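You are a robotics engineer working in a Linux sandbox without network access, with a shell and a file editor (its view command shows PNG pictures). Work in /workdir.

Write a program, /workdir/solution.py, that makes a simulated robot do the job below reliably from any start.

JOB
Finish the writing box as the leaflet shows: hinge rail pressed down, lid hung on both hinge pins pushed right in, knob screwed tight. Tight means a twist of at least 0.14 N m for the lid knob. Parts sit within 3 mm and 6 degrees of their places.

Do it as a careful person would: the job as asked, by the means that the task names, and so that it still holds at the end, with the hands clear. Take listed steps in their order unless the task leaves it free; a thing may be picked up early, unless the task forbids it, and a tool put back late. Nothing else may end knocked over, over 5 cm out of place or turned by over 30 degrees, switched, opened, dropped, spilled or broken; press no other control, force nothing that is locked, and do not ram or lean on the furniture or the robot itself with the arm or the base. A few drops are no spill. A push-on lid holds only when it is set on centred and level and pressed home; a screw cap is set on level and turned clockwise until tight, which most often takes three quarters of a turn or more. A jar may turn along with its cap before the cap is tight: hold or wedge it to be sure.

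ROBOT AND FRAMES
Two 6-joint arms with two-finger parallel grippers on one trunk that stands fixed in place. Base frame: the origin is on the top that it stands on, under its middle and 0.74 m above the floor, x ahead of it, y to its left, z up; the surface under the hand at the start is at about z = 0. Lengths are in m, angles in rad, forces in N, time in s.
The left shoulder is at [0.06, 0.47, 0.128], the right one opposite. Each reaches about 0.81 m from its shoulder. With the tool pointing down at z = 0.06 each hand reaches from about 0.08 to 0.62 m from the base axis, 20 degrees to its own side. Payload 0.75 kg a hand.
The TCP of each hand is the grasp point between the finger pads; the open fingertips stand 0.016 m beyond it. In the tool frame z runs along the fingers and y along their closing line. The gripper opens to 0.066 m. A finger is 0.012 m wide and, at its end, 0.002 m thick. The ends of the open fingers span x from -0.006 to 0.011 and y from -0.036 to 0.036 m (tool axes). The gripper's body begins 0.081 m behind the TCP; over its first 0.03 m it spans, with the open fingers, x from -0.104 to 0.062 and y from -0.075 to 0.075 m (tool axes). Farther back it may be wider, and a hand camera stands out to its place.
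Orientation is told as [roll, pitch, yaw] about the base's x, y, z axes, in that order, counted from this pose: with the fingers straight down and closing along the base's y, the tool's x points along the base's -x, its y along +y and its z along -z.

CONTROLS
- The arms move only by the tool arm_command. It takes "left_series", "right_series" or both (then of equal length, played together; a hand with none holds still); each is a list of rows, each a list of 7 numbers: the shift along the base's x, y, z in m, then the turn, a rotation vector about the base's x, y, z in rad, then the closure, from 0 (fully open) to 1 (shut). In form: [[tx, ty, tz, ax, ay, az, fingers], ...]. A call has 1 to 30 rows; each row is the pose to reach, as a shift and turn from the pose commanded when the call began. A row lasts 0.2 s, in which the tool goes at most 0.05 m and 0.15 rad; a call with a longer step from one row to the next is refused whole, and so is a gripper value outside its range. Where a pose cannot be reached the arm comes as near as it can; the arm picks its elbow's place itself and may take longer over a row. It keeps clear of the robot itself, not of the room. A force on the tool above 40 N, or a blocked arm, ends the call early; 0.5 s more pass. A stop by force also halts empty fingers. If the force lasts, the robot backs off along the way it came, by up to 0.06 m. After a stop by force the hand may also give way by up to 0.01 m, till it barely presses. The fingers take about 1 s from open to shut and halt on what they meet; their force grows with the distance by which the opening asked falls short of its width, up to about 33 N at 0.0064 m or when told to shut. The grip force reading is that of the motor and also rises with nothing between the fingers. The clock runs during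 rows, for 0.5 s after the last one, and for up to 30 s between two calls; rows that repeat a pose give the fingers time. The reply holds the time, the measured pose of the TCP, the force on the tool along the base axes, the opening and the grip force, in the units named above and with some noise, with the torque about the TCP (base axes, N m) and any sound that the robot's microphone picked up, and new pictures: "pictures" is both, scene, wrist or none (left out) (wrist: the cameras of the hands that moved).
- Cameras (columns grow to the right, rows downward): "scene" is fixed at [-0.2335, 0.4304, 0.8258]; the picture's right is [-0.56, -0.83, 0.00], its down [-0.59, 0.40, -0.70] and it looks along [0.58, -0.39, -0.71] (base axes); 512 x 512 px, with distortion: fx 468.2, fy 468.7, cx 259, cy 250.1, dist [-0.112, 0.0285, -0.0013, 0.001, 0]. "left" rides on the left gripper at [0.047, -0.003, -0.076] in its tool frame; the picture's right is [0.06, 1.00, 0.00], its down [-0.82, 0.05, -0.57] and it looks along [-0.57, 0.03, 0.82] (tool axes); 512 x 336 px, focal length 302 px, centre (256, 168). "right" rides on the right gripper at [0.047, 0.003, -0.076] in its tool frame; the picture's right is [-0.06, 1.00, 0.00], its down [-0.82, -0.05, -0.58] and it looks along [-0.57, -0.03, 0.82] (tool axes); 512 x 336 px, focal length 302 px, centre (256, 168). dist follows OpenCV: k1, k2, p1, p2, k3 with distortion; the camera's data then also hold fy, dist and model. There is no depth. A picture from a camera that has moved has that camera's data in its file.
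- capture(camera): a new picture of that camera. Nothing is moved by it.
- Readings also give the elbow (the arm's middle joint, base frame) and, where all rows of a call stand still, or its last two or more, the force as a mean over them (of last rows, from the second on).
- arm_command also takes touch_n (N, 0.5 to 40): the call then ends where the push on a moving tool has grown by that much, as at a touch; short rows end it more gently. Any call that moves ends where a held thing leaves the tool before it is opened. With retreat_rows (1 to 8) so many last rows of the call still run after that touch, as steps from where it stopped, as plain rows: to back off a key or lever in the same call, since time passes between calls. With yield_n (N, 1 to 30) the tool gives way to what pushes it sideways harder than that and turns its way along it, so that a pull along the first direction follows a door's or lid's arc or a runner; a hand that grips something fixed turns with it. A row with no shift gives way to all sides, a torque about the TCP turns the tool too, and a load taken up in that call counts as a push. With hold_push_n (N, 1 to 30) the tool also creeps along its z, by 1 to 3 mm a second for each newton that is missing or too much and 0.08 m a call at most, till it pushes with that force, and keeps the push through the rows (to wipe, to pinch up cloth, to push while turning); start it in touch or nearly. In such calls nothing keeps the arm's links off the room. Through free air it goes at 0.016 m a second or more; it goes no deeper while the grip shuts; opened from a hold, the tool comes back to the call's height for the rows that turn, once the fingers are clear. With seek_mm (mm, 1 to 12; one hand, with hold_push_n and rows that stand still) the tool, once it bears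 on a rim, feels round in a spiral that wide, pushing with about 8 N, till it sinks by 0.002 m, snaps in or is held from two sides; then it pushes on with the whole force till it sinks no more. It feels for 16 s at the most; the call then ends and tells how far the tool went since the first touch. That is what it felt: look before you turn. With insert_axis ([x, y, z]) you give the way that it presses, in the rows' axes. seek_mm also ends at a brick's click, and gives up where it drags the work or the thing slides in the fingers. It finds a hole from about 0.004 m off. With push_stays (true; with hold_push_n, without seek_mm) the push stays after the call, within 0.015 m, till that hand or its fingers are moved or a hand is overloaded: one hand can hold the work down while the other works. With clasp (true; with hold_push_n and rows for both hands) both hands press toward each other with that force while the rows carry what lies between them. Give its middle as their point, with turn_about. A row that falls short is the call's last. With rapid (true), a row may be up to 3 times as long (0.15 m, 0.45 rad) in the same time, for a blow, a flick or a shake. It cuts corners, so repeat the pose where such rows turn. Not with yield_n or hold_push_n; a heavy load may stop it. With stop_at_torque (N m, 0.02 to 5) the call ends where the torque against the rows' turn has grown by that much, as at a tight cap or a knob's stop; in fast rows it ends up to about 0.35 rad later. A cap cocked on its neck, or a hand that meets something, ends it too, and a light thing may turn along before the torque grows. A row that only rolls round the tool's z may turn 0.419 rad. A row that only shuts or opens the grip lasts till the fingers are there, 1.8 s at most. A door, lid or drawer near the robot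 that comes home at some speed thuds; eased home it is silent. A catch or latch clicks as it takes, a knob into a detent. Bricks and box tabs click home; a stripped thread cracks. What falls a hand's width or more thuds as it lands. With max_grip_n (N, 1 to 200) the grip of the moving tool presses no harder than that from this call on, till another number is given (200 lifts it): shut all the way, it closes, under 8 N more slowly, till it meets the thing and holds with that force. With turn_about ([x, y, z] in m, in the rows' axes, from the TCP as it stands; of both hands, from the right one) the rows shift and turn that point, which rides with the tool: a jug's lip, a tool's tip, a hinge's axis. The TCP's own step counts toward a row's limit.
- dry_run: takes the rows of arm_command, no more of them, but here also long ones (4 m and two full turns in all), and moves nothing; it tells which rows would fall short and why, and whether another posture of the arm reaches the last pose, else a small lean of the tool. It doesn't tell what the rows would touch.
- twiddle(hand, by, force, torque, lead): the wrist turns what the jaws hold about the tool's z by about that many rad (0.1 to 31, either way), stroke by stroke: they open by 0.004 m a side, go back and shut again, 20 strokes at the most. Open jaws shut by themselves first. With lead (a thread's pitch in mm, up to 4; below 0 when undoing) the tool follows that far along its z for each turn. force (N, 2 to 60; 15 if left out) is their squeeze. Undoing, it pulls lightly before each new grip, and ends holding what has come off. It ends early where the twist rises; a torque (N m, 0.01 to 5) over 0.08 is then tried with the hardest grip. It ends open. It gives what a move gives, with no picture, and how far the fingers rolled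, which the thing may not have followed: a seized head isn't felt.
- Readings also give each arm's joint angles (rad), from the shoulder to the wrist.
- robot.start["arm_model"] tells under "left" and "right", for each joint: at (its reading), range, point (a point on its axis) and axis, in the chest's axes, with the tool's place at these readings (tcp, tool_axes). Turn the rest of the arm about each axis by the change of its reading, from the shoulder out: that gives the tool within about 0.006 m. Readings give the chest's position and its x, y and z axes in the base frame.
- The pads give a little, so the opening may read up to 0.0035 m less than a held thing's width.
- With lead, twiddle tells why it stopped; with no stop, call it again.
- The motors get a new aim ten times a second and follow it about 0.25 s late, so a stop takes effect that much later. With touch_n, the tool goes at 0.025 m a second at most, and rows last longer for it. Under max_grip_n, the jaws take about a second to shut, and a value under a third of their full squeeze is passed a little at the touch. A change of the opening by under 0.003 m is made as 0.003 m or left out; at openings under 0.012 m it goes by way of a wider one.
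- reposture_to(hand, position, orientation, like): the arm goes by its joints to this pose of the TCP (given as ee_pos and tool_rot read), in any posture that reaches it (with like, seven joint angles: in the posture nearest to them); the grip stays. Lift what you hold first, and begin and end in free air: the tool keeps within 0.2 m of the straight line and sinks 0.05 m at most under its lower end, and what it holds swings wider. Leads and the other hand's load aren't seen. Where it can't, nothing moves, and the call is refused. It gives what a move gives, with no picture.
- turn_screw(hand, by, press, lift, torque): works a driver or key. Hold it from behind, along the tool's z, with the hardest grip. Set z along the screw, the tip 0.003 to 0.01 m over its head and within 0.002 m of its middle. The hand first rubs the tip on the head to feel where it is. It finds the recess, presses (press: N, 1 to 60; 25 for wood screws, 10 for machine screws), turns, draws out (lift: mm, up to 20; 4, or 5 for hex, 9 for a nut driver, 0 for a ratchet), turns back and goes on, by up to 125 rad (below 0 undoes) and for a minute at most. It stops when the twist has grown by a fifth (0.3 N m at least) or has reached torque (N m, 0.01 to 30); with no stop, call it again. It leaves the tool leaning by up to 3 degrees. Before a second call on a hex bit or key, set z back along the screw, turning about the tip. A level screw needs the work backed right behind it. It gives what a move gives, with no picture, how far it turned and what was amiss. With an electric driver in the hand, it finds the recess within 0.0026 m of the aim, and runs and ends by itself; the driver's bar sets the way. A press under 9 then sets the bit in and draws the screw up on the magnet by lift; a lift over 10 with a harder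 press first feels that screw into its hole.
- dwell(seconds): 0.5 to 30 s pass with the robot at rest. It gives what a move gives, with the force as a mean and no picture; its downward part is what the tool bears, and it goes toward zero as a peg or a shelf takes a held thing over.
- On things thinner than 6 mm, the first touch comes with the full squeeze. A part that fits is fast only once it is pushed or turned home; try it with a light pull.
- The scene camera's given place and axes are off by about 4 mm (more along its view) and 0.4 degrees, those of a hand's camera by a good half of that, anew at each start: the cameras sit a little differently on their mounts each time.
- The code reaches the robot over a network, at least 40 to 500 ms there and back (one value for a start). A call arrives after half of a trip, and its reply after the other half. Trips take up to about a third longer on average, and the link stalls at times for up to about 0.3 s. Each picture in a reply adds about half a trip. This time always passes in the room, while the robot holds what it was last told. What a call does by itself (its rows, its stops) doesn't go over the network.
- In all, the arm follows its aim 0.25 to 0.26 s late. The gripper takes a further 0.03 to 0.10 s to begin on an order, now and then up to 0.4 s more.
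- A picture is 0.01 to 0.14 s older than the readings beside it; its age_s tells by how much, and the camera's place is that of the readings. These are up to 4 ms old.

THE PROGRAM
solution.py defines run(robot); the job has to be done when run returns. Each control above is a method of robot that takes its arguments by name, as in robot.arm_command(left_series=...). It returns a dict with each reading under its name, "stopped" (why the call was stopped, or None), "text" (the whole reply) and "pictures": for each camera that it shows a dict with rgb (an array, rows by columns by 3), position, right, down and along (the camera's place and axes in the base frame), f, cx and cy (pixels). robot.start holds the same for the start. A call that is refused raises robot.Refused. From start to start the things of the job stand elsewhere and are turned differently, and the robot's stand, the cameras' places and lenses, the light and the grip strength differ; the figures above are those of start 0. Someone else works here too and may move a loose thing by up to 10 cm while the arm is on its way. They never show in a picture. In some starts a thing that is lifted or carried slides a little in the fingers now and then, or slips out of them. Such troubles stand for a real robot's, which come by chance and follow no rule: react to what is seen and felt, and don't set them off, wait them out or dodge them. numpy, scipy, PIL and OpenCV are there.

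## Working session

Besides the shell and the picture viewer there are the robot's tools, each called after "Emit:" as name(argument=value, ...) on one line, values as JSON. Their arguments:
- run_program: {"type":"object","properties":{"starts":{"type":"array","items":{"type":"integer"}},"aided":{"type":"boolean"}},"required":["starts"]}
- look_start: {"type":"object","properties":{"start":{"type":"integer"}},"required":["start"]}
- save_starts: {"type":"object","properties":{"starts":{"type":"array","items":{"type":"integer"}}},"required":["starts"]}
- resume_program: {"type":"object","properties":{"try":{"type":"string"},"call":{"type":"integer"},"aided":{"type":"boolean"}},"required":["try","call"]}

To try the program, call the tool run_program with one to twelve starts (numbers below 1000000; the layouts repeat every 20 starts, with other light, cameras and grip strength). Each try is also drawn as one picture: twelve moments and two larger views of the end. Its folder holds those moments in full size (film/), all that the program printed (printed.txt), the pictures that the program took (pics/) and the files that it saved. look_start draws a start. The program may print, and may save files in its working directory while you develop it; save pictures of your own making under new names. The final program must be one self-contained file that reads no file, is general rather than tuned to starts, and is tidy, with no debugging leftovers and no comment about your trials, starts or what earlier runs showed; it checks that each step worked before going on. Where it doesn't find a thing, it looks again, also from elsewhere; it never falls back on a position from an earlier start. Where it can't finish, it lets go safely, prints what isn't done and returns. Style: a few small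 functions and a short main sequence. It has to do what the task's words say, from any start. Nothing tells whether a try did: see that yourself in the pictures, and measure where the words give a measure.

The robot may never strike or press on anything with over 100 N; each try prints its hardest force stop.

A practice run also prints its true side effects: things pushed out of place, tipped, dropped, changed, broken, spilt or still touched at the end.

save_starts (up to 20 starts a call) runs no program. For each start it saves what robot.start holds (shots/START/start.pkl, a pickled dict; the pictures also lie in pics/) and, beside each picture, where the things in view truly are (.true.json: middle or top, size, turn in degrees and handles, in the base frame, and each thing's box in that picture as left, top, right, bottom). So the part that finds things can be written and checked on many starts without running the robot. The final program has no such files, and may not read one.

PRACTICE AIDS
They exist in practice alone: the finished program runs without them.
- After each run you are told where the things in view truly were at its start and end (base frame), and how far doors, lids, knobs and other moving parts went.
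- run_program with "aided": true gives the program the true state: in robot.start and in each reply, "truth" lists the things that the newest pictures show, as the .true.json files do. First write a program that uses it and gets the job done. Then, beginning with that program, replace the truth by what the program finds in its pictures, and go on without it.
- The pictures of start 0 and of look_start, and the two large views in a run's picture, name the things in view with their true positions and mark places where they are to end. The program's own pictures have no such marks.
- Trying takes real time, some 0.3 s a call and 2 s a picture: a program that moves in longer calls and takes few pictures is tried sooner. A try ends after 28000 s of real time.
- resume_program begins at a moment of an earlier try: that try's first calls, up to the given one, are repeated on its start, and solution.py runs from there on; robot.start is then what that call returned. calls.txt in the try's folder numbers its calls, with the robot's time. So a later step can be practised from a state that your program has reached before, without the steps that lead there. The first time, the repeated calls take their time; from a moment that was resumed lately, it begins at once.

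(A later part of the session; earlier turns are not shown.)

```bash
cd /workdir && cat src/50_cell.py src/60_search.py
```

```text
# ---------------------------------------------------------------- the workplace

HOLDERS = {"partition": shift(-65, 290, 18), "hinge rail": shift(66.2, -250, 27.2), "left pin": shift(30.4, 216.4, 33.3),
           "right pin": shift(90.2, 171.6, 33.3) @ spin("z", 180), "pen rest": shift(90, 302.3, 23)}


def share(tally, which):
    """How many edge points of a body, or in a view, were found, and what share of them that is."""
    found, sought = sum((count for key, count in tally.items() if which in key), np.zeros(2))
    return found, found / max(sought, 1)


class Cell:
    """The robot and all that is known of the things round it. A part without a parent frame has yet to be found."""

    def __init__(self, robot):
        self.robot, self.rng = robot, np.random.default_rng(0)
        self.left, self.right = self.arms = [Arm(self, "left", 1), Arm(self, "right", -1)]
        self.scene = Frame("scene", None, camera_pose(robot.start["pictures"]["scene"]), cov=spread((3, 3, 6), 0.3))
        self.board = Frame("board", None, np.eye(4), bench_shape())
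        self.box = Frame("box", self.board, np.eye(4), box_shape())
        self.leaflet = Frame("leaflet", self.board, np.eye(4), leaflet_shape())
        self.parts = self.partition, self.rail, self.lid, *self.pins, self.knob, self.rest = make_parts()
        for part in self.parts:
            if part.name in HOLDERS:
                part.parent, part.pose = self.board, HOLDERS[part.name]
                part.cov = spread((1, 1, 0.5), (1, 1, 1))

    def call(self, control, **arguments):
        try:
            self.reply = getattr(self.robot, control)(**arguments)
        except self.robot.Refused as refusal:
            raise Trouble(f"a move was refused: {refusal}")
        for arm in self.arms:
            arm.read(self.reply)
        return self.reply

    def view(self, camera):
        return View(camera, self.robot.capture(camera=camera.name)["pictures"][camera.name])

    def things(self):
        return [self.board, self.box] + [part for part in self.parts if part.parent]

    def bodies(self):
        return self.things() + [frame for arm in self.arms for frame in (arm.hand, *arm.fingers)]

    def arm(self, sign):
        return self.left if sign > 0 else self.right

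    def nearest(self, point):
        return min(self.arms, key=lambda arm: np.linalg.norm(arm.pivots[0] - point))

    def holder(self, part):
        return next((arm for arm in self.arms if part.parent is arm.hand), None)

    def look(self, arms, parts=(), rounds=3):
        """Fits some hands, the box, which has play between its stops, and some parts to new pictures from those hands."""
        self.views = [self.view(arm.camera) for arm in arms]
        priors = [(arm.hand.pose, arm.hand.cov) for arm in arms]
        for arm, view in zip(arms, self.views):
            if arm.hand.cov[0, 0] > 4:
                self.locate(arm.hand, view, [thing for thing in self.things() if thing not in parts])
        self.box.cov = spread((0.6, 0.6, 0.02), (0.01, 0.01, 0.3))
        tally = fit(self.views, self.bodies(), [arm.hand for arm in arms] + [self.box, *parts], self.things(), rounds)
        self.located = True
        for arm, view, (placed, cov) in zip(arms, self.views, priors):
            if share(tally, view)[1] > 0.45:
                arm.rebias()
            else:
                arm.hand.pose, arm.hand.cov, self.located = placed, cov + spread(2, 0.5), False
        return tally

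    def locate(self, frame, view, things):
        """Fits a hand or camera to the things that its view shows, searching ever more widely."""
        placed, cov = frame.pose, frame.cov
        for wider in (1, 4, 9):
            frame.cov = wider * cov
            found, portion = share(fit([view], self.bodies(), [frame], things, seed=wider), view)
            if portion > 0.55 and found > 30 * wider ** 0.5:
                frame.cov = frame.cov + spread(0.7, 0.2)
                return
            frame.pose, frame.cov = placed, cov


def pieces(arm, placed, opening):
    """The body and the fingers of a hand, were it in some pose."""
    return [Frame("hand", None, placed, arm.hand.shape)] + [
        Frame("finger", None, placed @ shift(y=k * opening / 2), finger.shape) for finger, k in zip(arm.fingers, SIDES)]


def room(cell, arm, placed, opening=WIDE, without=None):
    """How far a hand in some pose stays from all things but one; far below zero if it cannot get there."""
    if arm.solve(placed) is None:
        return -99
    return min(piece.gap(thing) for piece in pieces(arm, placed, opening) for thing in cell.things() + [cell.leaflet] if thing is not without)


def stand_by(cell, *arms, clear_of=()):
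    """Takes hands to where each overlooks its half of the board, out of the way of the other hand and of some poses."""
    for arm in arms:
        y = max((inv(cell.board.pose) @ placed)[1, 3] * arm.sign for placed in (arm.other.hand.pose, *clear_of))
        placed = cell.board.pose @ hand_at((-100, (220 + max(y - 20, 0) * 1.2) * arm.sign, 230), -25 * arm.sign, -10)
        if np.linalg.norm(between(arm.hand.pose, placed)) > 25:
            arm.travel(placed, within=15)


def outline(x, y, gap):
    """Points round a rectangle with these half sides, and the outward direction at each."""
    rows = [(along, y * k, 0, 0, k, 0) for along in np.arange(gap - x, x, gap) for k in SIDES]
    rows += [(x * k, along, 0, k, 0, 0) for along in np.arange(gap - y, y, gap) for k in SIDES]
    return np.split(np.array(rows, float), 2, axis=1)


def find_board(cell, view):
    """Places the board where it stands out warm from the table and the box bright from the board; tells if that fits."""
    centres = np.array([(x, y, 0) for x in range(180, 480, 6) for y in range(-180, 180, 6)])
    (edge, outward), (rim, beyond) = outline(160, 360, 25), outline(54, 89, 10)
    pairs = [(edge - 12 * outward + (0, 0, 8), edge + 12 * outward + (0, 0, 8), (1, 0, -1)),
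             (rim + (-45, 0, BOX_TOP), rim + 30 * beyond + (-45, 0, 40), (0.5, 0.5, 0))]
    best = []
    for yaw in range(-24, 25, 3):
        scores = 0
        for *points, weights in pairs:
            inner, outer = (np.log(view.sample(view.pixels(centres[:, None] + apply(spin("z", yaw), p))).clip(0) + 10) for p in points)
            scores = scores + np.clip((inner - outer) @ weights, -0.2, 0.6).sum(1)
        best.append((scores.max(), yaw, *centres[scores.argmax(), :2]))
    _, yaw, x, y = max(best)
    cell.board.pose, cell.board.cov = shift(x, y) @ spin("z", yaw), spread((10, 10, 0.01), (0.001, 0.001, 2))
    tally = fit([view], cell.bodies(), [cell.board], [cell.board, cell.box], rounds=4)
    return share(tally, cell.board)[1] + share(tally, cell.box)[1] > 1.0


def calibrate_camera(arm):
    """Finds how the camera sits on the hand, from the outlines of the fingers at two openings."""
    views, fingers = [], []
    for opening in (WIDE, 40):
        arm.grip(opening)
        views.append(arm.cell.view(arm.camera))
        fingers.append([Frame("finger", arm.hand, finger.pose, finger.shape) for finger in arm.fingers])
    arm.grip(WIDE)
    for view, pair in zip(views, fingers):
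        fit([view], arm.cell.things() + pair, [arm.camera], pair, rounds=4)


def survey(cell):
    """Finds the board, and how each camera sits on its hand and each hand stands to the board."""
    if not find_board(cell, View(cell.scene, cell.robot.start["pictures"]["scene"])):
        for arm in cell.arms:
            arm.travel(hand_at((330, 520 * arm.sign, 280)), within=15)
        if not find_board(cell, cell.view(cell.scene)):
            raise Trouble("the board is nowhere to be seen")
    stand_by(cell, *cell.arms)
    for arm in cell.arms:
        for _ in range(3):
            arm.forget()
            arm.hand.pose, arm.hand.cov = arm.reading, spread(10, 3.5)
            if share(cell.look([arm], rounds=4), cell.board)[1] > 0.6:
                break
            arm.go(shift(30, -20 * arm.sign, 10) @ arm.reading, within=10)
        else:
            raise Trouble(f"the {arm.side} hand's camera does not make out the board")
        calibrate_camera(arm)
        arm.forget()
        arm.hand.cov = spread(3, 1)
        cell.look([arm])


# ---------------------------------------------------------------- finding a part that may be anywhere

class Relief:
    """The height of all that is known to stand on the table."""

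    def __init__(self, cell):
        self.corner = cell.board.pose[:2, 3] - (300, 500)
        grid = np.stack(np.meshgrid(np.arange(0, 501, 3), np.arange(0, 1001, 3), indexing="ij"), -1) + self.corner
        eye = np.array([0, 0, 1e5])
        rays = unit(np.c_[grid.reshape(-1, 2), np.zeros(grid[..., 0].size)] - eye)
        heights = eye[2] + cast([thing for thing in cell.things() if cell.board in thing.chain()], eye, rays)[0] * rays[:, 2]
        self.heights = cv2.erode(heights.reshape(grid.shape[:2]).clip(0).astype(np.float32), np.ones((3, 3)))

    def under(self, points):
        cells = np.clip(np.round((points[..., :2] - self.corner) / 3).astype(int), 0, np.array(self.heights.shape) - 1)
        return self.heights[cells[..., 0], cells[..., 1]]


class Clues:
    """What a view shows that the known things do not explain: patches of a part's colour, and edges in eight directions."""

    def __init__(self, cell, view, part):
        self.view = view
        grid = np.stack(np.meshgrid(*(np.arange(1, size, 3) for size in view.size)), -1)
        rays = view.rays(grid.reshape(-1, 2))
        distance, material, _ = cast(cell.things() + view.hands, view.eye(), rays)
        x, y, _ = apply(inv(cell.board.pose), view.eye() + rays * np.minimum(distance, 1e4)[:, None]).T
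        open_ground = (x > -300) & (x < 175) & (np.abs(y) < 500) & (material < MATERIALS.index("finger"))
        self.distance, material = (cv2.resize(a.reshape(grid.shape[:2]).astype(np.float32), tuple(view.size), interpolation=cv2.INTER_NEAREST)
                                   for a in (np.where(open_ground, distance, 0), np.where(open_ground, material, UNKNOWN)))
        self.colour = self.stray_colour(material.astype(int), part.shape.solids[0].material)
        self.edges = self.stray_edges(Edges(view, cell.things(), cell.things(), gap=2))

    def stray_colour(self, material, wanted):
        """From 1, where a pixel has the wanted colour and should have another, to -1, where it has that other."""
        colour, palette = features(self.view.rgb), features(PALETTE)
        known = np.isin(material, [MATERIALS.index(name) for name in ("board", "wood")])
        palette += np.median((colour - palette[material])[known], axis=0) if known.any() else 0
        misfit = np.linalg.norm(colour - palette[MATERIALS.index("finger")], axis=2)
        for k in np.unique(material[material != UNKNOWN]):
            if (material == k).sum() > 3000:
                palette[k] = np.median(colour[material == k], axis=0)
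            near = cv2.dilate((material == k).astype(np.uint8), np.ones((5, 5))) > 0
            misfit[near] = np.minimum(misfit, np.linalg.norm(colour - palette[k], axis=2))[near]
        return np.clip((misfit - np.linalg.norm(colour - palette[wanted], axis=2)) / 0.3, -1, 1) * (material != UNKNOWN)

    def stray_edges(self, known):
        """For each direction of the normal, how much of an edge there is at each pixel, apart from the known edges."""
        logs = np.log(self.view.rgb.clip(0) + 14)
        down, across = np.gradient(logs, axis=(0, 1))
        maps = []
        for normal in np.c_[np.cos(np.arange(8) * np.pi / 8), np.sin(np.arange(8) * np.pi / 8)]:
            stroke = cv2.line(np.zeros((11, 11), np.float32), *(tuple(np.round(5 + 5 * k * normal[::-1] * (1, -1)).astype(int)) for k in SIDES), 1)
            slope, sideways = (np.linalg.norm(cv2.filter2D(across * a + down * b, -1, stroke / stroke.sum()), axis=2)
                               for a, b in (normal, normal[::-1] * (1, -1)))
            explained = np.zeros(slope.shape, np.uint8)
            explained[tuple(known.pixels[np.abs(known.normal @ normal) > 0.85].round().astype(int).T[::-1])] = 1
            clutter = cv2.blur(slope, (13, 13)) + sideways + 0.02
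            maps.append(slope ** 4 / (slope ** 4 + clutter ** 4) * (cv2.dilate(explained, np.ones((7, 7))) == 0))
        return np.array(maps, np.float32)

    def sharpen(self, reach):
        """Sets by how many pixels an edge may be missed."""
        self.near = np.array([cv2.blur(cv2.dilate(plane, np.ones((reach, reach))), (reach, reach)) for plane in self.edges])

    def project(self, poses, points):
        """Pixels of some points for many poses, as columns and rows, and whether they show."""
        relative = (inv(self.view.frame.world()) @ poses).astype(np.float32)
        local = points.astype(np.float32) @ relative[:, :3, :3].transpose(0, 2, 1) + relative[:, None, :3, 3]
        pixels = self.view.distort(local[..., :2] / np.maximum(local[..., 2:], 1)) * self.view.focal + self.view.centre
        cells = tuple(np.clip(pixels[..., k] + 0.5, 0, self.view.size[k] - 1).astype(int) for k in (1, 0))
        return pixels, cells, self.view.inside(pixels) & (np.linalg.norm(local, axis=2) < self.distance[cells] + 5)

    def score(self, poses, shape, index, inner):
        """How well some edge points and inner points of a shape agree with the clues, for many poses."""
        points = shape.points[index]
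        pixels, cells, shows = self.project(poses, points)
        along = self.project(poses, points + shape.steps[index])[0] - pixels
        direction = np.round(np.arctan2(along[..., 0], -along[..., 1]) * 8 / np.pi).astype(int) % 8
        eyes = ((self.view.eye() - poses[:, None, :3, 3]) @ poses[:, :3, :3])[:, 0]
        first, second = (eyes @ normal.T > (normal * points).sum(1) for normal in (shape.first[index], shape.second[index]))
        drawn = (first != second) + 0.5 * (first & second & shape.sharp[index])
        edges = ((self.near[(direction, *cells)] - 0.3) * drawn * shows).sum(1) / (drawn.sum(1) + 1)
        _, cells, shows = self.project(poses, inner)
        return edges + 0.4 * (self.colour[cells] * shows).mean(1)


def turns(vectors):
    poses = np.tile(np.eye(4), (len(vectors), 1, 1))
    poses[:, :3, :3] = Rotation.from_rotvec(vectors).as_matrix()
    return poses


def scatter(cell, clues, part, count):
    """Random poses in which a part might have come to lie where the clues allow, half of them tilted."""
    shape, relief, rng = part.shape, Relief(cell), cell.rng
    clue = max(clues, key=lambda clue: (clue.colour > 0.3).sum())
    odds = (cv2.blur(clue.colour, (5, 5)).clip(0) ** 2 + 0.05 * (np.abs(clue.colour) < 0.2) + 1e-9) * (clue.distance > 0) + 1e-12
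    rows, columns = np.unravel_index(rng.choice(odds.size, count, p=(odds / odds.sum()).ravel()), odds.shape)
    rays = clue.view.rays(np.c_[columns, rows])
    places = clue.view.eye() + rays * (clue.distance[rows, columns] - rng.uniform(0, 30, count))[:, None]
    poses = (turns(rng.normal(0, (0.4, 0.4, 0), (count, 3)) * (rng.random((count, 1)) < 0.5)) @ turns(rng.uniform(-np.pi, np.pi, (count, 1)) * (0, 0, 1))
             @ np.array([spin(*rest) for rest in part.rests])[rng.integers(len(part.rests), size=count)] @ shift(*-shape.middle))
    poses[:, :3, 3] += places + rng.normal(0, shape.size / 10, (count, 3))
    probes = shape.probes[np.r_[ConvexHull(shape.probes).vertices[:40], rng.choice(len(shape.probes), 40)]]
    for chunk in np.array_split(poses, count // 4000):
        points = probes @ chunk[:, :3, :3].transpose(0, 2, 1) + chunk[:, None, :3, 3]
        chunk[:, 2, 3] += (relief.under(points) - points[..., 2]).max(1)
    return poses


def sift(cell, views, part):
    """Nudges and thins out many poses of a part by the clues in some views; returns those left, the best first."""
    shape, rng, clues = part.shape, cell.rng, [Clues(cell, view, part) for view in views]
    index = rng.choice(np.flatnonzero([shape.solids[k].material == shape.solids[0].material for k in shape.solid]), 120)
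    inner = 0.85 * shape.points[index[:40]] + 0.15 * shape.points[index[40:80]]

    def score(poses):
        return np.concatenate([np.mean([clue.score(chunk, shape, index, inner) for clue in clues], axis=0)
                               for chunk in np.array_split(poses, len(poses) // 2000 + 1)])

    poses = scatter(cell, clues, part, 60000)
    for reach, keep, nudge in ((11, 400, 6), (11, 300, 5), (9, 200, 4), (7, 150, 3), (7, 100, 2), (5, 80, 1.5), (5, 60, 1), (3, 60, 0)):
        for clue in clues:
            clue.sharpen(reach)
        poses = poses[np.argsort(-score(poses))[:keep]]
        steps = rng.normal(0, nudge, (keep * 40, 6)) * (rng.random((keep * 40, 6)) < 0.5)
        steps[::40] = 0
        nudges = turns(steps[:, 3:] * 1.5 / shape.size)
        nudges[:, :3, 3] = steps[:, :3]
        tries = np.repeat(poses @ shift(*shape.middle), 40, axis=0) @ nudges @ shift(*-shape.middle)
        poses = tries[40 * np.arange(keep) + score(tries).reshape(keep, 40).argmax(1)]
    return poses


def recognise(cell, views, part):
    """Fits a lost part to some views from its likeliest poses and from its seat; keeps the best and tells how good it is."""
    poses, guesses, results = sift(cell, views, part), [], []
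    while len(poses) and len(guesses) < 6:
        guesses.append(poses[0])
        poses = poses[np.abs((poses - poses[0])[:, :3] @ np.c_[part.shape.corners, np.ones(len(part.shape.corners))].T).max((1, 2)) > 8]
    guesses += [guesses[0] @ flip for flip in flips(part.shape.middle)]
    guesses += [cell.box.world() @ shift(*step) @ part.seat for step in [(0, 0, 0), *part.way[2:-2:2]]]
    part.parent = cell.board
    for guess in guesses:
        part.pose, part.cov = inv(cell.board.pose) @ guess, spread(2, 3)
        found, portion = share(fit(views, cell.things(), [part], [part]), part)
        afloat = 0 if engaged(cell, part) else abs(min(part.gap(thing) for thing in cell.things() if thing is not part))
        results.append((portion * found / (found + 8) - 0.03 * max(afloat - 1.5, 0), part.pose, part.cov))
    quality, part.pose, part.cov = max(results, key=lambda result: result[0])
    return quality


def keep(cell, view):
    """Makes a view independent of where the hands go next."""
    view.frame = Frame(view.frame.name, None, view.frame.world())
    view.hands = [Frame(body.name, None, body.world(), body.shape) for body in cell.bodies() if body not in cell.things()]
    return view


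def views_from(cell, arm, places, count):
    """Pictures from the first few of some poses that a hand can take."""
    views = []
    for placed in places:
        if len(views) < count and room(cell, arm, placed) > 20:
            stand_by(cell, arm.other, clear_of=[placed])
            arm.travel(placed, within=10)
            cell.look([arm])
            views.append(keep(cell, cell.views[0]))
    stand_by(cell, arm)
    return views


def close_views(cell, part):
    """Two pictures, from different sides, of where a lost part is thought to be."""
    middle = np.minimum(part.centre(), (np.inf, np.inf, BOX_TOP))
    arm = cell.nearest(middle)
    out = middle - arm.pivots[0]
    heading = np.arctan2(out[1], out[0]) / DEG + cell.rng.uniform(-10, 10)
    distance = 150 + 0.6 * part.shape.size
    return views_from(cell, arm, [eye_at(middle, heading + turn * arm.sign, dip, distance + back) @ shift(x=0.15 * distance)
                                  for back in (0, 40) for turn, dip in ((0, 55), (-50, 55), (50, 55), (0, 70), (0, 40), (-90, 70))], 2)


def overviews(cell, part):
    """Pictures of the table from more and more places, beginning where a part was last known to be."""
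    if part.pose is not None:
        yield close_views(cell, part)
    arms = [cell.arm(part.side), cell.arm(-part.side)]
    for arm in arms:
        cell.look([arm])
        yield [keep(cell, cell.views[0])]
    cell.locate(cell.scene, view := cell.view(cell.scene), cell.things())
    yield [keep(cell, view)]
    for x, y, yaw, dip in ((-20, 60, -70, 70), (60, 200, -90, 65), (-130, 80, -100, 75), (-20, 330, 0, 80), (60, 20, -60, 60)):
        for arm in arms:
            yield views_from(cell, arm, [cell.board.pose @ eye_at((x, y * arm.sign, BOARD_TOP), yaw * arm.sign, dip, 300)], 1)


def search(cell, part):
    """Finds a lost part, first roughly and then from near by."""
    stand_by(cell, *cell.arms)
    for views in overviews(cell, part):
        if views and recognise(cell, views, part) > 0.35:
            part.lose()
            if (views := close_views(cell, part)) and recognise(cell, views, part) > 0.55:
                return
        part.lose()
    raise Trouble(f"the {part.name} is nowhere to be seen")
```

```bash
cd /workdir && cat src/65_grasps.py src/70_skills.py
```

```text
# ---------------------------------------------------------------- choosing grasps

SLACK = 17  # by how much more than a part's width the fingers open


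@dataclass
class Grasp:
    arm: Arm
    pose: np.ndarray  # of the hand in the part's frame
    width: float
    slack: float = SLACK

    def turned(self, twin):
        return Grasp(self.arm, twin @ self.pose, self.width, self.slack)


def clearance(cell, part, placed, grasp):
    """How much room a hand has to come down on a part in some pose and to grip it."""
    return min(room(cell, grasp.arm, shift(z=z) @ placed @ grasp.pose, grasp.width + slack, part)
               for z, slack in ((0, 0), (0, grasp.slack), (15, grasp.slack), (40, grasp.slack), (90, grasp.slack)))


def direct_grasp(cell, part, grasps):
    """The best of some grasps that can be taken where a part lies, or None; turns the part's frame to suit it."""
    options = []
    for twin in part.twins:
        placed = part.world() @ twin
        for rank, grasp in enumerate(grasps):
            if (joints := grasp.arm.solve(placed @ grasp.pose)) is not None:
                askew = np.hypot(*placed[:2, 2]) + max(abs((placed @ grasp.pose)[2, 1]) - 0.2, 0) * 3
                options.append((0.25 * rank + 0.3 * abs(joints[3]) + 0.15 * abs(joints[5]) + 3 * askew, twin, grasp))
    best = (-2.0, np.eye(4), None)
    for _, twin, grasp in sorted(options, key=lambda option: option[0])[:60]:
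        if best[0] < 3 and (clear := clearance(cell, part, part.world() @ twin, grasp)) > best[0] + 1:
            best = (clear, twin, grasp)
    part.pose = part.pose @ best[1]
    return best[2]


def any_grasps(arm, part):
    """Grasps from all round at a part's pinches, whichever way the part looks the same."""
    lines = {"x": spin("z", 90), "y": np.eye(4), "z": spin("x", 90)}
    grasps = [Grasp(arm, shift(*point) @ lines[axis] @ turn @ flip @ shift(-3.1, 0, -depth), width, 8 if width > 40 else 12)
              for point, axis, width in part.pinches for turn in all_round("y", 15) for flip in all_round("z", 180) for depth in (9, 13)]
    grasps = [grasp for grasp in grasps if min(piece.gap(part) for piece in pieces(arm, part.world() @ grasp.pose, grasp.width)) > -1.5]
    return [grasp.turned(twin) for grasp in grasps for twin in part.twins]


def meeting(cell, part, first, second):
    """A pose in the air in which the two hands can hold a part at once, or None."""
    left, right = (grasp.pose[:3, 2] for grasp in sorted((first, second), key=lambda grasp: -grasp.arm.sign))
    if not -0.55 < left @ right < 0.55:
        return None
    for slacks in ((0, 0), (0, second.slack), (first.slack, 0)):
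        ones, others = (pieces(grasp.arm, grasp.pose, grasp.width + slack) for grasp, slack in zip((first, second), slacks))
        if any(one.gap(other) < (min(0.09 * part.shape.size, 4) if one.name == other.name == "finger" else 12) for one in ones for other in others):
            return None
    level, y, z = np.eye(4), unit(right - left), -unit(left + right)
    level[:3, :3] = np.cross(y, z), y, z
    for tilt in (0, 20, -20, 40):
        placed = shift(290, 0, 190) @ spin("y", -tilt) @ level @ shift(*-part.shape.middle)
        if all(room(cell, grasp.arm, placed @ grasp.pose @ shift(z=-back), without=part) > 15 for grasp in (first, second) for back in (0, 70)):
            return placed


def relay(cell, part, grasps):
    """Grasps of the two hands in turn that bring a part from how it lies into one of some grasps, or None."""
    def some(items, count):
        return [items[k] for k in cell.rng.permutation(len(items))[:count]]

    choices, liftable = {arm: any_grasps(arm, part) for arm in cell.arms}, {}
    up = part.world()[2, :3]
    for arm in cell.arms:
        steep = sorted((grasp for grasp in choices[arm] if up @ grasp.pose[:3, 2] < -0.65),
                       key=lambda grasp: abs(up @ grasp.pose[:3, 1]) + cell.rng.uniform(0, 0.3))
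        rated = [(min(clearance(cell, part, part.world(), grasp), 2), grasp) for grasp in steep[:250]]
        liftable[arm] = [grasp for clear, grasp in sorted(rated, key=lambda pair: -pair[0]) if clear > -1]
    chains = [([grasp.turned(twin)], twin) for grasp in grasps for twin in part.twins]
    for _ in range(3):
        arm = chains[0][0][0].arm.other
        for grasp in liftable[arm][:60]:
            for chain, twin in some(chains, 40):
                if meeting(cell, part, grasp, chain[0]) is not None:
                    part.pose = part.pose @ twin
                    return [link.turned(inv(twin)) for link in [grasp] + chain]
        chains = [([grasp] + chain, twin) for grasp in some(choices[arm], 500) for chain, twin in some(chains, 4)
                  if meeting(cell, part, grasp, chain[0]) is not None]
        if not chains:
            break


# ---------------------------------------------------------------- taking, carrying and putting

def sight(cell, arms, part, doubt):
    """Fits a part, taken to be where it was with some doubt, to new pictures; it is lost if they do not show it."""
    guess, part.cov = part.pose, doubt
    found, portion = share(cell.look(arms, [part]), part)
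    if portion < 0.7 or not cell.located:
        results = [(portion * found / (found + 4) + 0.06, found, portion, part.pose, part.cov)] * cell.located
        for wider in (0, 1, 1, 2, 2, 2, 3, 3, 3, 4, 4):
            step = wider * np.linalg.cholesky(doubt) @ cell.rng.normal(size=6)
            part.pose, part.cov = guess @ pose(step[:3], step[3:]), doubt
            found, portion = share(fit(cell.views, cell.bodies(), [part], [part]), part)
            results.append((portion * found / (found + 4) - 0.02 * wider, found, portion, part.pose, part.cov))
        _, found, portion, part.pose, part.cov = max(results, key=lambda result: result[0])
    if found < 5 or portion < (0.45 if cell.holder(part) or engaged(cell, part) else 0.55):
        part.pose, part.cov = guess, doubt
        if not cell.holder(part):
            part.lose()
        raise Trouble(f"the {part.name} is not where it was")


def misplacement(cell, part, goal):
    """How far a part's marks are from where they are at a goal, along the box's axes."""
    return apply(inv(cell.box.world()) @ part.world(), part.marks) - apply(goal, part.marks)


def inward(part):
    """The direction in which a part goes home."""
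    return unit(np.subtract(part.way[-1], part.way[-2]))


def engaged(cell, part):
    """Whether a part is on its way in."""
    way = np.linspace(part.way[0], (0, 0, 0), 30)
    return np.linalg.norm(misplacement(cell, part, part.seat) - way[:, None], axis=2).max(1).min() < 5


def to_go(cell, part):
    """How far a part still has to go in; without end if it has not begun to."""
    return -(misplacement(cell, part, part.seat) @ inward(part)).min() if engaged(cell, part) else np.inf


def holds(grasp):
    return abs(grasp.arm.opening - (grasp.width - 1)) < 2


def take(cell, part, grasp):
    """Grips a part, from above where it lies or straight out of the other hand, looking at it twice on the way."""
    arm = grasp.arm

    def before(distance):
        placed = part.world() @ grasp.pose
        return placed @ shift(z=-distance) if cell.holder(part) else shift(z=distance) @ placed

    arm.travel(before(55))
    sight(cell, [arm], part, 2 * part.cov + spread((3, 3, 0.5), (0.3, 0.3, 2), part.world()))
    arm.grip(grasp.width + grasp.slack)
    arm.go(before(22))
    sight(cell, [arm], part, part.cov + spread((1.5, 1.5, 0.3), (0.2, 0.2, 1), part.world()))
    arm.go(before(0), within=1.2, pace=12)
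    arm.grip(0)
    if not holds(grasp):
        if not cell.holder(part):
            part.lose()
        raise Trouble(f"the fingers missed the {part.name}")
    part.attach(arm.hand)


def hand_over(cell, part, first, second):
    """Passes a part from one hand to the other in the air."""
    giver = first.arm
    stand_by(cell, second.arm)
    target = meeting(cell, part, first, second) @ first.pose
    giver.glide(shift(z=20) @ giver.hand.pose, pace=10)
    giver.travel(target, level=target[2, 3], within=5)
    sight(cell, [giver], part, spread(2.5, 2.5))
    part.cov = spread(2, 1.5)
    take(cell, part, second)
    giver.grip(first.width + first.slack)
    giver.go(giver.hand.pose @ shift(z=-60), pace=12, within=8)
    giver.grip(WIDE)


def drag(cell, part):
    """Slides a part that no hand can take to where it lies freer, with the fingertips pressed on it."""
    placed = part.world()
    points, middle = apply(placed, part.shape.probes), apply(placed, part.shape.solids[0].centre)
    top = middle + (0, 0, 100 - cast([part], middle + (0, 0, 100), np.array([[0, 0, -1.0]]))[0][0])
    part.lose()
    relief, arm = Relief(cell), cell.nearest(middle)
    level = np.abs(relief.heights - points[:, 2].min()) < 3
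    relief.heights = np.minimum(3 * (distance_transform_edt(level) - distance_transform_edt(~level)), 30)
    steps = cell.rng.uniform(-1, 1, (3000, 6)) * (45, 45, 0, 0, 0, 0.6)
    step = max(steps, key=lambda step: sum(weight * np.percentile(relief.under(apply(moved(shift(*middle), k * step), points - middle)), 3)
                                           for k, weight in ((0.5, 0.3), (1, 1))) - 0.05 * np.linalg.norm(step[:3]))
    opening = min(0.4 * part.shape.size, 40)
    along = placed[:3, np.ptp(part.shape.corners, axis=0).argmax()]
    start = max((tips_at(top, np.arctan2(along[1], along[0]) / DEG + 90 * k, lean) for k in SIDES for lean in (0, 15, -15)),
                key=lambda start: min(room(cell, arm, start, opening), room(cell, arm, moved(start, step), opening), 3))
    if room(cell, arm, start, opening) > -1:
        stand_by(cell, arm.other, clear_of=[start])
        arm.travel(shift(z=30) @ start)
        cell.look([arm])
        arm.grip(opening)
        arm.go(shift(z=3) @ start, within=1.5, pace=12)
        arm.glide(shift(z=-7) @ start, shift(z=-7) @ moved(start, step), pace=4, free=False)
        recover(cell)


def fetch(cell, arm, part, goal, poses):
    """Gets a part into a hand, in one of some poses that suits a goal; the other hand helps if it lies awkwardly."""
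    if not cell.holder(part):
        if part.parent is None:
            search(cell, part)
        grasps = [Grasp(arm, placed, part.width) for placed in poses]
        grasps = [grasp for grasp in grasps if clearance(cell, part, cell.box.world() @ goal, grasp) > -1.5]
        part.plan = [grasp] if (grasp := direct_grasp(cell, part, grasps)) else relay(cell, part, grasps)
        if not part.plan:
            drag(cell, part)
            raise Trouble(f"the {part.name} lies so that it cannot be taken")
        stand_by(cell, part.plan[0].arm.other, clear_of=[part.world() @ part.plan[0].pose])
        take(cell, part, part.plan[0])
        part.origin = part.centre()
    while len(part.plan) > 1:
        if cell.holder(part) is part.plan[0].arm:
            hand_over(cell, part, *part.plan[:2])
        part.plan.pop(0)


def carry(cell, arm, part, goal):
    """Lifts a held part over all that stands on the board and brings it above a goal."""
    target = cell.box.world() @ goal @ inv(part.pose)
    top = max(apply(thing.world(), thing.shape.corners)[:, 2].max() for thing in cell.things() if thing is not part)
    hangs = max(placed[2, 3] - apply(placed @ part.pose, part.shape.corners)[:, 2].min() for placed in (arm.hand.pose, target))
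    level = max(top + 24 + max(hangs, 18), target[2, 3])
    arm.glide(shift(z=min(30, max(level - arm.hand.pose[2, 3], 1))) @ arm.hand.pose, pace=10)
    arm.travel(shift(z=level - target[2, 3]) @ target, level)


def watch(cell, arm, post, work):
    """Brings a hand to a post in the box's frame, or as far behind it as the other hand needs for its work there."""
    others = arm.other.hand, Frame("hand", cell.box, work, arm.hand.shape)
    for back in range(0, 121, 15):
        placed = cell.box.world() @ post @ shift(0.57 * back, 0, -0.82 * back)
        if min(Frame("hand", None, placed, arm.hand.shape).gap(other) for other in others) > 20:
            break
    if np.linalg.norm(between(arm.hand.pose, placed)) > 15:
        arm.travel(placed, within=8)


def align(cell, arm, part, goal, tolerance, direction):
    """Brings a held part to a goal in the box's frame, exactly across a direction, as both hands' cameras see it."""
    for _ in range(4):
        arm.go(cell.box.world() @ goal @ inv(part.pose), within=tolerance, pace=15, points=apply(part.pose, part.marks))
        sight(cell, cell.arms, part, spread(1.2, 1.2))
        error = misplacement(cell, part, goal)
        if np.linalg.norm(np.cross(error, direction), axis=1).max() < 1.3 * tolerance and np.abs(error @ direction).max() < 2:
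            break


def offer(cell, arm, part, goal, entry, poses, post):
    """Fetches a part and holds it above the entry to a goal, with the other hand watching."""
    fetch(cell, arm, part, goal, poses)
    if not engaged(cell, part):
        stand_by(cell, arm.other)
        carry(cell, arm, part, entry)
    watch(cell, arm.other, post, goal @ inv(part.pose))
    sight(cell, cell.arms, part, spread(2.5, 2.5))


def feed(cell, arm, part):
    """Leads a held part along its way in short steps, until it lags."""
    direction = inward(part)
    for step in part.way[1:]:
        goal = shift(*step) @ part.seat
        arm.glide(cell.box.world() @ goal @ inv(part.pose), pace=3, free=False)
        if -(misplacement(cell, part, goal) @ direction).mean() > 4.5 + 2 * abs(direction[2]):
            break
    sight(cell, cell.arms, part, spread(1.5, 1.2))


def insert(cell, part, depth):
    """Fetches a part and leads it in until it is within some depth of its seat, aiming anew when it catches."""
    arm, entry = cell.arm(part.side), shift(*part.way[0]) @ part.seat
    offer(cell, arm, part, part.seat, entry, part.grasps, part.post)
    if to_go(cell, part) < depth:
        return arm
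    for _ in range(5):
        align(cell, arm, part, entry, part.tolerance, inward(part))
        feed(cell, arm, part)
        if to_go(cell, part) < depth:
            return arm
        arm.relax()
        arm.glide(cell.box.world() @ entry @ inv(part.pose), pace=8, free=False)
    raise Trouble(f"the {part.name} does not go in")


def release(cell, arm, part, away=(0, 0, 45)):
    """Lets a part go and draws back from it."""
    arm.relax()
    arm.grip(min(arm.opening + SLACK + 1, WIDE))
    part.attach(cell.box)
    arm.go(shift(*away) @ arm.hand.pose, pace=15, within=5)
    arm.grip(WIDE)


def confirm(cell, part, limits):
    """Looks whether a part sits within some limits, along the box's axes, of its seat."""
    sight(cell, cell.arms, part, spread(1.5, 1.5))
    error = misplacement(cell, part, part.seat)
    if (np.maximum(error, error * (-1, -1, -0.4)) > limits).any():
        raise Trouble(f"the {part.name} does not sit right")


def recover(cell):
    """Stops all leaning, notices what has slipped out of a hand, and draws back the hands that hold nothing."""
    for arm in cell.arms:
        arm.relax()
        held = next((part for part in cell.parts if part.parent is arm.hand), None)
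        if held:
            arm.grip(0)
            if any(holds(grasp) for grasp in held.plan if grasp.arm is arm):
                continue
            held.lose()
        if arm.closure > 0:
            arm.grip(min(arm.opening + 10, WIDE))
            height = arm.hand.pose[2, 3]
            arm.go(shift(z=135 - height) @ arm.hand.pose if height < 130 else arm.hand.pose @ shift(z=-40), pace=15, within=10)
            arm.grip(WIDE)
```

```bash
cd /workdir && cat src/80_steps.py src/90_main.py dev/debug.py
```

```text
# ---------------------------------------------------------------- the steps of the leaflet

def press(arm, force):
    """Presses down on what a hand holds; tells whether it snapped home."""
    if arm.push((0, 0, -force)):
        raise Trouble("pressing was stopped")
    return "snap" in arm.cell.reply["text"]


def fit_partition(cell, part):
    arm = insert(cell, part, 25)
    press(arm, 15)
    confirm(cell, part, (3.5, 3.5, 4))
    release(cell, arm, part)
    confirm(cell, part, (2.5, 2, 1.5))


def fit_rail(cell, part):
    arm = insert(cell, part, 5.5)
    if not any(press(arm, force) for force in (12, 20, 27, 33, 38)):
        confirm(cell, part, (2, 2, 0.8))
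    release(cell, arm, part)
    confirm(cell, part, (1.5, 1.5, 1))
    part.pose = part.seat


def fit_lid(cell, part):
    arm = insert(cell, part, 2.5)
    for _ in range(3):
        error = misplacement(cell, part, part.seat)
        if np.abs(error[:, 0]).max() < 0.7:
            break
        arm.glide(cell.box.world() @ shift(-0.5 * error[:, 0].mean(), 0, -1) @ part.seat @ inv(part.pose), pace=3, free=False)
        sight(cell, cell.arms, part, spread(0.7, 0.7))
    release(cell, arm, part)
    confirm(cell, part, (1.4, 1.8, 1.2))


def pass_pin(cell, pin):
    """The hand that reaches a pin lays it in the groove between lid and rail, for the other to take."""
    arm = cell.arm(-pin.side)
    goal = HINGE @ spin("z", 90 - 90 * pin.side) @ shift(0, 12, PLATE + 4.9) @ spin("x", 3.3)
    grasps = [spin("x", -3.3) @ tips_at((0, 9, -4.4), 90, lean) for lean in (12, 0, -12, 22)]
    offer(cell, arm, pin, goal, goal, grasps, eye_at((-22, 0, 80), 55 * arm.sign, 25, 290))
    align(cell, arm, pin, shift(z=4) @ goal, 0.8, (0, 0, -1))
    arm.glide(cell.box.world() @ shift(z=-1.5) @ goal @ inv(pin.pose), pace=3, free=False)
    release(cell, arm, pin)
    sight(cell, cell.arms, pin, spread(2, 3))


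def drive_pin(cell, pin, lag):
    """Pushes a pin home by its head with the shut fingers, until they lag so far behind."""
    arm = cell.arm(pin.side)
    nose = np.array([-5.5, 0, 5.3])
    out = to_go(cell, pin)

    def pusher(gap):
        return cell.box.world() @ pin.seat @ hand_at((0, 14.6 + gap, 0), -90, 22) @ shift(*-nose)

    arm.travel(shift(z=25) @ pusher(out + 15), level=110)
    sight(cell, [arm], pin, spread((0.3, 2, 0.3), 0.5))
    arm.grip(0)
    arm.go(pusher(out + 6), within=0.8, pace=12, points=[nose])
    for gap in np.linspace(out, -lag, int((out + lag) / 2.5) + 2):
        arm.glide(pusher(gap), pace=3, free=False)
        behind = (apply(arm.hand.pose, nose) - apply(pusher(gap), nose))[1] * pin.side
        if behind > lag:
            break
    pin.pose = inv(pin.parent.world()) @ cell.box.world() @ pin.seat @ shift(y=np.clip(gap + behind, 0, out))
    arm.go(pusher(out + 15), shift(z=25) @ pusher(out + 15), pace=12, within=5)
    arm.grip(WIDE)


def seat_pin(cell, pin):
    """Pushes a pin that is part of the way in until it is seen to be right in."""
    for lag in (4, 5, 6, 7, None):
        sight(cell, cell.arms, pin, spread((0.3, 3, 0.3), 0.5))
        if to_go(cell, pin) < 1:
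            return
        if lag and engaged(cell, pin):
            drive_pin(cell, pin, lag)
    raise Trouble(f"the {pin.name} does not go right in")


def fit_pin(cell, pin):
    arm = cell.arm(pin.side)
    if pin.parent is None:
        search(cell, pin)
    if cell.holder(pin) or to_go(cell, pin) > 38:
        grasp = pin.plan[-1] if cell.holder(pin) else direct_grasp(cell, pin, [Grasp(arm, placed, pin.width) for placed in pin.grasps])
        if grasp is None or grasp.arm is not arm:
            pass_pin(cell, pin)
        release(cell, insert(cell, pin, 36), pin, (0, 20 * pin.side, 30))
    else:
        stand_by(cell, arm.other)
        arm.travel(cell.box.world() @ pin.seat @ hand_at((0, 35 + to_go(cell, pin), 35), -90, 22))
        watch(cell, arm.other, pin.post, pin.seat @ pin.grasps[0])
    seat_pin(cell, pin)


def screw(cell, knob):
    """Turns the knob down its stud until the twist stops it, with the hand that has the shorter way."""
    arm = cell.nearest(knob.centre())
    stand_by(cell, arm.other)

    def over(height):
        return hand_at(apply(knob.world(), (0, 0, 22)) + (0, 0, height), -70 * arm.sign)

    for _ in range(6):
        arm.travel(over(22), level=110)
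        sight(cell, [arm], knob, spread((0.7, 0.7, 2), 0.5))
        arm.grip(knob.width + SLACK)
        arm.go(over(0), within=0.8, pace=8)
        tight = arm.twiddle(by=31, force=15, torque=0.22, lead=0.7)
        arm.grip(knob.width + SLACK)
        if tight:
            break
    else:
        raise Trouble("the knob does not come tight")
    arm.go(shift(z=25) @ arm.hand.pose, pace=15, within=5)
    arm.travel(over(25))
    arm.grip(WIDE)
    watch(cell, arm.other, eye_at((-71, 0, 85), 70 * arm.sign, 20, 270), inv(cell.box.world()) @ over(0))


def fit_knob(cell, knob):
    if knob.parent is None:
        search(cell, knob)
    if cell.holder(knob) or to_go(cell, knob) > 7:
        release(cell, insert(cell, knob, 6.5), knob, (0, 0, 22))
    screw(cell, knob)
    confirm(cell, knob, (2.5, 2.5, 1.2))


def fit_rest(cell, part):
    arm = insert(cell, part, 5.3)
    press(arm, 15)
    confirm(cell, part, (2, 2, 2))
    release(cell, arm, part)
    confirm(cell, part, (1.5, 1.5, 1.2))


# ---------------------------------------------------------------- the job

def persist(cell, step, part, tries=8):
    """Does a step, beginning it anew from how things then lie whenever it runs into trouble."""
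    for _ in range(tries - 1):
        try:
            return step(cell, part)
        except Trouble:
            recover(cell)
    step(cell, part)


def clear_away(cell):
    """Sets down whatever is still held and takes both hands away."""
    recover(cell)
    for part in cell.parts:
        if arm := cell.holder(part):
            if not engaged(cell, part):
                back = part.origin - part.centre()
                lowest = min(apply(body.world(), body.shape.corners)[:, 2].min() for body in (part, *arm.fingers))
                target = shift(*back[:2], max(back[2], BOARD_TOP - lowest) + 1) @ arm.hand.pose
                arm.travel(shift(z=40) @ target)
                arm.go(target, pace=10)
            release(cell, arm, part)
    stand_by(cell, *cell.arms)


def run(robot):
    cell = Cell(robot)
    steps = [(fit_partition, cell.partition), (fit_rail, cell.rail), (fit_lid, cell.lid), *((fit_pin, pin) for pin in cell.pins),
             (fit_knob, cell.knob), (fit_rest, cell.rest), *((fit_pin, pin) for pin in cell.pins)]
    try:
        survey(cell)
        search(cell, cell.lid)
        search(cell, cell.knob)
        while steps:
            persist(cell, *steps[0])
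            steps.pop(0)
    except Trouble as trouble:
        print(f"Stopped because {trouble}. Not done:", ", ".join(dict.fromkeys(part.name for _, part in steps)))
    try:
        clear_away(cell)
    except Trouble as trouble:
        print(f"The hands could not be taken away because {trouble}.")


# ================================================================ development only
import pickle, time, os, sys, traceback
np.set_printoptions(precision=2, suppress=True, linewidth=200)
LOG = open("log.txt", "w", buffering=1)
NLOOK, START, ORIGIN = [0], [None], [None]
def log(*a): print(*a, file=LOG)
def deg(e): return np.r_[e[:3], e[3:] / DEG]
def overlay(view, bodies, sc=2, wanted=None):
    im = cv2.resize((255 * (np.clip(view.rgb[..., ::-1], 0, 255) / 255) ** 0.8).astype(np.uint8), None, fx=sc, fy=sc, interpolation=cv2.INTER_CUBIC)
    e = Edges(view, bodies, wanted or bodies, gap=4.0)
    if len(e.pixels):
        e.measure(3)
        ok = np.minimum(2 * match(e.place, e.strength, np.zeros(len(e.place)), 1.0).max(1), 1) > 0.5
        for p, g in zip(e.pixels, ok):
            cv2.circle(im, tuple(int(v) for v in np.round(((p + .5) * sc - .5) * 16)), 14, (0, 255, 0) if g else (255, 0, 255), -1, cv2.LINE_AA, 4)
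    return im
NAMES = {"partition": "box partition", "hinge rail": "hinge rail", "lid": "box lid", "left pin": "hinge pin", "right pin": "hinge pin", "knob": "lid knob", "pen rest": "pen rest"}
def truth_of(cell, p):
    T = [t for t in getattr(cell, "truth", None) or [] if t["name"] == NAMES.get(p.name)]
    if not T or ORIGIN[0] is None: return ""
    mid = apply(inv(cell.board.pose) @ p.world(), p.shape.middle)
    t = min(T, key=lambda t: np.linalg.norm(np.array(t["centre"]) * 1000 - ORIGIN[0] - mid))
    return f"est-true {(mid - (np.array(t['centre']) * 1000 - ORIGIN[0])).round(1)} yaw {t['yaw']} tilt {t['tilt']}"
_look = Cell.look
def look(self, arms, parts=(), *a, **k):
    before = [arm.hand.pose for arm in arms]; pb = [p.pose for p in parts]
    t0 = time.time(); prior = snapshot(self)
    tally = _look(self, arms, parts, *a, **k)
    n = NLOOK[0] = NLOOK[0] + 1
    log(f"  look {n} call {self.calls} t {time.time() - t0:.1f} box", deg(six(self.box.pose))[[0, 1, 5]])
    for arm, b, v in zip(arms, before, self.views):
        log("     ", arm.side, "moved", deg(between(b, arm.hand.pose)), " ".join(f"{body.name}:{c[0]:.0f}/{c[1]:.0f}" for (view, body), c in tally.items() if view is v))
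    for p, b in zip(parts, pb):
        log("     ", p.name, "moved", deg(six(inv(b) @ p.pose)), "at", deg(six(inv(self.box.world()) @ p.world())), truth_of(self, p))
    pickle.dump(dict(prior=prior, post=snapshot(self), arms=[a.side for a in arms], free=[1] + [frames_of(self).index(p) for p in parts], views=[v.saved for v in self.views]), open(f"L{n:03d}.pkl", "wb"))
    return tally
Cell.look = look
_call = Cell.call
def call(self, control, **arguments):
    self.calls = getattr(self, "calls", 0) + 1
    reply = _call(self, control, **arguments)
    for l in reply["text"].split("\n"):
        if not l.startswith(("left_", "right_", "clock", "chest", "left joints", "right joints")) and l.strip() and "picture" not in l: log("   TEXT call", self.calls, l[:300])
    return reply
Cell.call = call
_init = View.__init__
def init(self, frame, picture):
    _init(self, frame, picture)
    self.saved = dict({k: v for k, v in picture.items() if k != "rgb"}, name=frame.name, jpg=cv2.imencode(".jpg", picture["rgb"][..., ::-1], [1, 98, cv2.IMWRITE_JPEG_SAMPLING_FACTOR, cv2.IMWRITE_JPEG_SAMPLING_FACTOR_444])[1])
View.__init__ = init
def snapshot(cell):
    fr = frames_of(cell)
    return dict(frames=[(f.pose, f.cov, fr.index(f.parent) if f.parent else None) for f in fr], openings=[a.opening for a in cell.arms])
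def view(self, camera):
    self.calls = getattr(self, "calls", 0) + 1
    reply = self.robot.capture(camera=camera.name); self.truth = reply.get("truth")
    return View(camera, reply["pictures"][camera.name])
Cell.view = view
def checkpoint(cell, name):
    pickle.dump(pack(cell), open(f"cp_{name}.pkl", "wb")); log("checkpoint", name, "call", cell.calls)
def frames_of(cell): return [cell.board, cell.box, cell.scene] + cell.parts + [f for a in cell.arms for f in (a.hand, a.camera)]
def pack(cell):
    return dict(snapshot(cell), calls=cell.calls, origin=ORIGIN[0],
                arms=[{k: v for k, v in vars(a).items() if isinstance(v, (np.ndarray, float, int))} for a in cell.arms], start=START[0], n=NLOOK[0])
def restore(robot, path):
    d = pickle.load(open(path, "rb")); now = robot.start
    class Proxy:
        start = d["start"]
        def __getattr__(s, k): return getattr(robot, k)
    START[0] = d["start"]; NLOOK[0] = d["n"]; ORIGIN[0] = d["origin"]
    cell = Cell(Proxy()); fr = frames_of(cell)
    for a, v in zip(cell.arms, d["arms"]): vars(a).update(v); a.read(now)
    for f, (p, c, parent) in zip(fr, d["frames"]): f.pose, f.cov, f.parent = p, c, None if parent is None else fr[parent]
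    cell.calls = d["calls"]
    return cell
def wrap(name, after=None):
    f = globals()[name]
    def g(*a, **k):
        log(name, *[x.name if isinstance(x, Frame) else x.side if isinstance(x, Arm) else x for x in a if isinstance(x, (Frame, Arm, int, float))])
        r = f(*a, **k)
        if after: log(" ", name, "->", *after(r, *a))
        return r
    globals()[name] = g
for _n in ("search", "carry", "watch", "release", "confirm", "drive_pin", "screw", "pass_pin", "clear_away", "hand_over", "drag", "close_views"): wrap(_n)
wrap("take", lambda r, cell, part, g: (g.arm.side, "opening", g.arm.opening, "F", g.arm.force, "off", deg(six(inv(part.pose) @ inv(g.pose)))))
wrap("align", lambda r, cell, arm, part, goal, *a: (misplacement(cell, part, goal).ravel(),))
wrap("feed", lambda r, cell, arm, part: (round(to_go(cell, part), 1), misplacement(cell, part, part.seat).ravel(), "F", arm.force))
wrap("press", lambda r, arm, f: (r, arm.force))
wrap("direct_grasp", lambda r, cell, part, grasps: ([i for i, g in enumerate(grasps) if g is r], len(grasps)))
wrap("relay", lambda r, cell, part, grasps: [(g.arm.side, g.width, g.pose[:3, 3].round(), g.pose[:3, 2].round(2)) for g in r or []])
_sight = sight
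def sight(cell, arms, part, doubt):
    n = NFIT[0]
    try: _sight(cell, arms, part, doubt)
    finally:
        if NFIT[0] - n > 10: log("      REFIT", part.name, "at", deg(six(inv(cell.box.world()) @ part.world())), truth_of(cell, part), LASTFITS[-12:])
NFIT, LASTFITS = [0], []
_fit = fit
def fit(views, bodies, free, wanted=None, *a, **k):
    t = _fit(views, bodies, free, wanted, *a, **k); NFIT[0] += 1; LASTFITS.append(round(float(share(t, free[-1])[1]), 2)); return t
_glide = Arm.glide
def glide(self, *w, **k):
    far = np.linalg.norm(between(self.hand.pose, w[-1])[:3])
    try: _glide(self, *w, **k)
    finally:
        e = between(w[-1], self.hand.pose)
        if k.get("free", True) and (np.linalg.norm(self.force) > 7 or abs(e[2]) > 8): log("      GLIDE call", self.cell.calls, self.side, "far %.0f" % far, "err", deg(e), "F", self.force)
Arm.glide = glide
_recognise = recognise
def recognise(cell, views, part):
    t0 = time.time(); prior = snapshot(cell); q = _recognise(cell, views, part); n = NLOOK[0] = NLOOK[0] + 1
    log("  recognise", n, part.name, [v.frame.name for v in views], "t %.0f q %.2f" % (time.time() - t0, q), deg(six(part.pose)), truth_of(cell, part))
    pickle.dump(dict(prior=prior, post=snapshot(cell), arms=[], free=[frames_of(cell).index(part)],
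                     views=[dict(v.saved, world=v.frame.world(), hands=[h.pose for h in v.hands]) for v in views]), open(f"L{n:03d}.pkl", "wb"))
    return q
_recover = recover
def recover(cell):
    if sys.exc_info()[1]: log("TROUBLE call", cell.calls, sys.exc_info()[1]); print("trouble:", sys.exc_info()[1])
    _recover(cell)
recover.__name__ = "recover"
_persist = persist
def persist(cell, step, part, *a):
    checkpoint(cell, step.__name__ + "_" + part.name.replace(" ", "_")); log("=========", step.__name__, part.name, "clock", cell.reply["clock"] if hasattr(cell, "reply") else 0)
    _persist(cell, step, part, *a)
_survey = survey
def survey(cell):
    START[0] = cell.robot.start
    T = {t["name"]: t for t in cell.robot.start.get("truth") or []}
    if "box partition" in T: ORIGIN[0] = np.array(T["box partition"]["centre"]) * 1000 - [-65, 290, 39]
    _survey(cell); log("board", deg(six(cell.board.pose)), ORIGIN[0])
def resume(robot, path, names):
    cell = restore(robot, path); P = {p.name: p for p in cell.parts}
    try:
        for step, name in names: persist(cell, globals()[step], P[name])
    except Trouble as t: print("gave up:", t)
    clear_away(cell)
```

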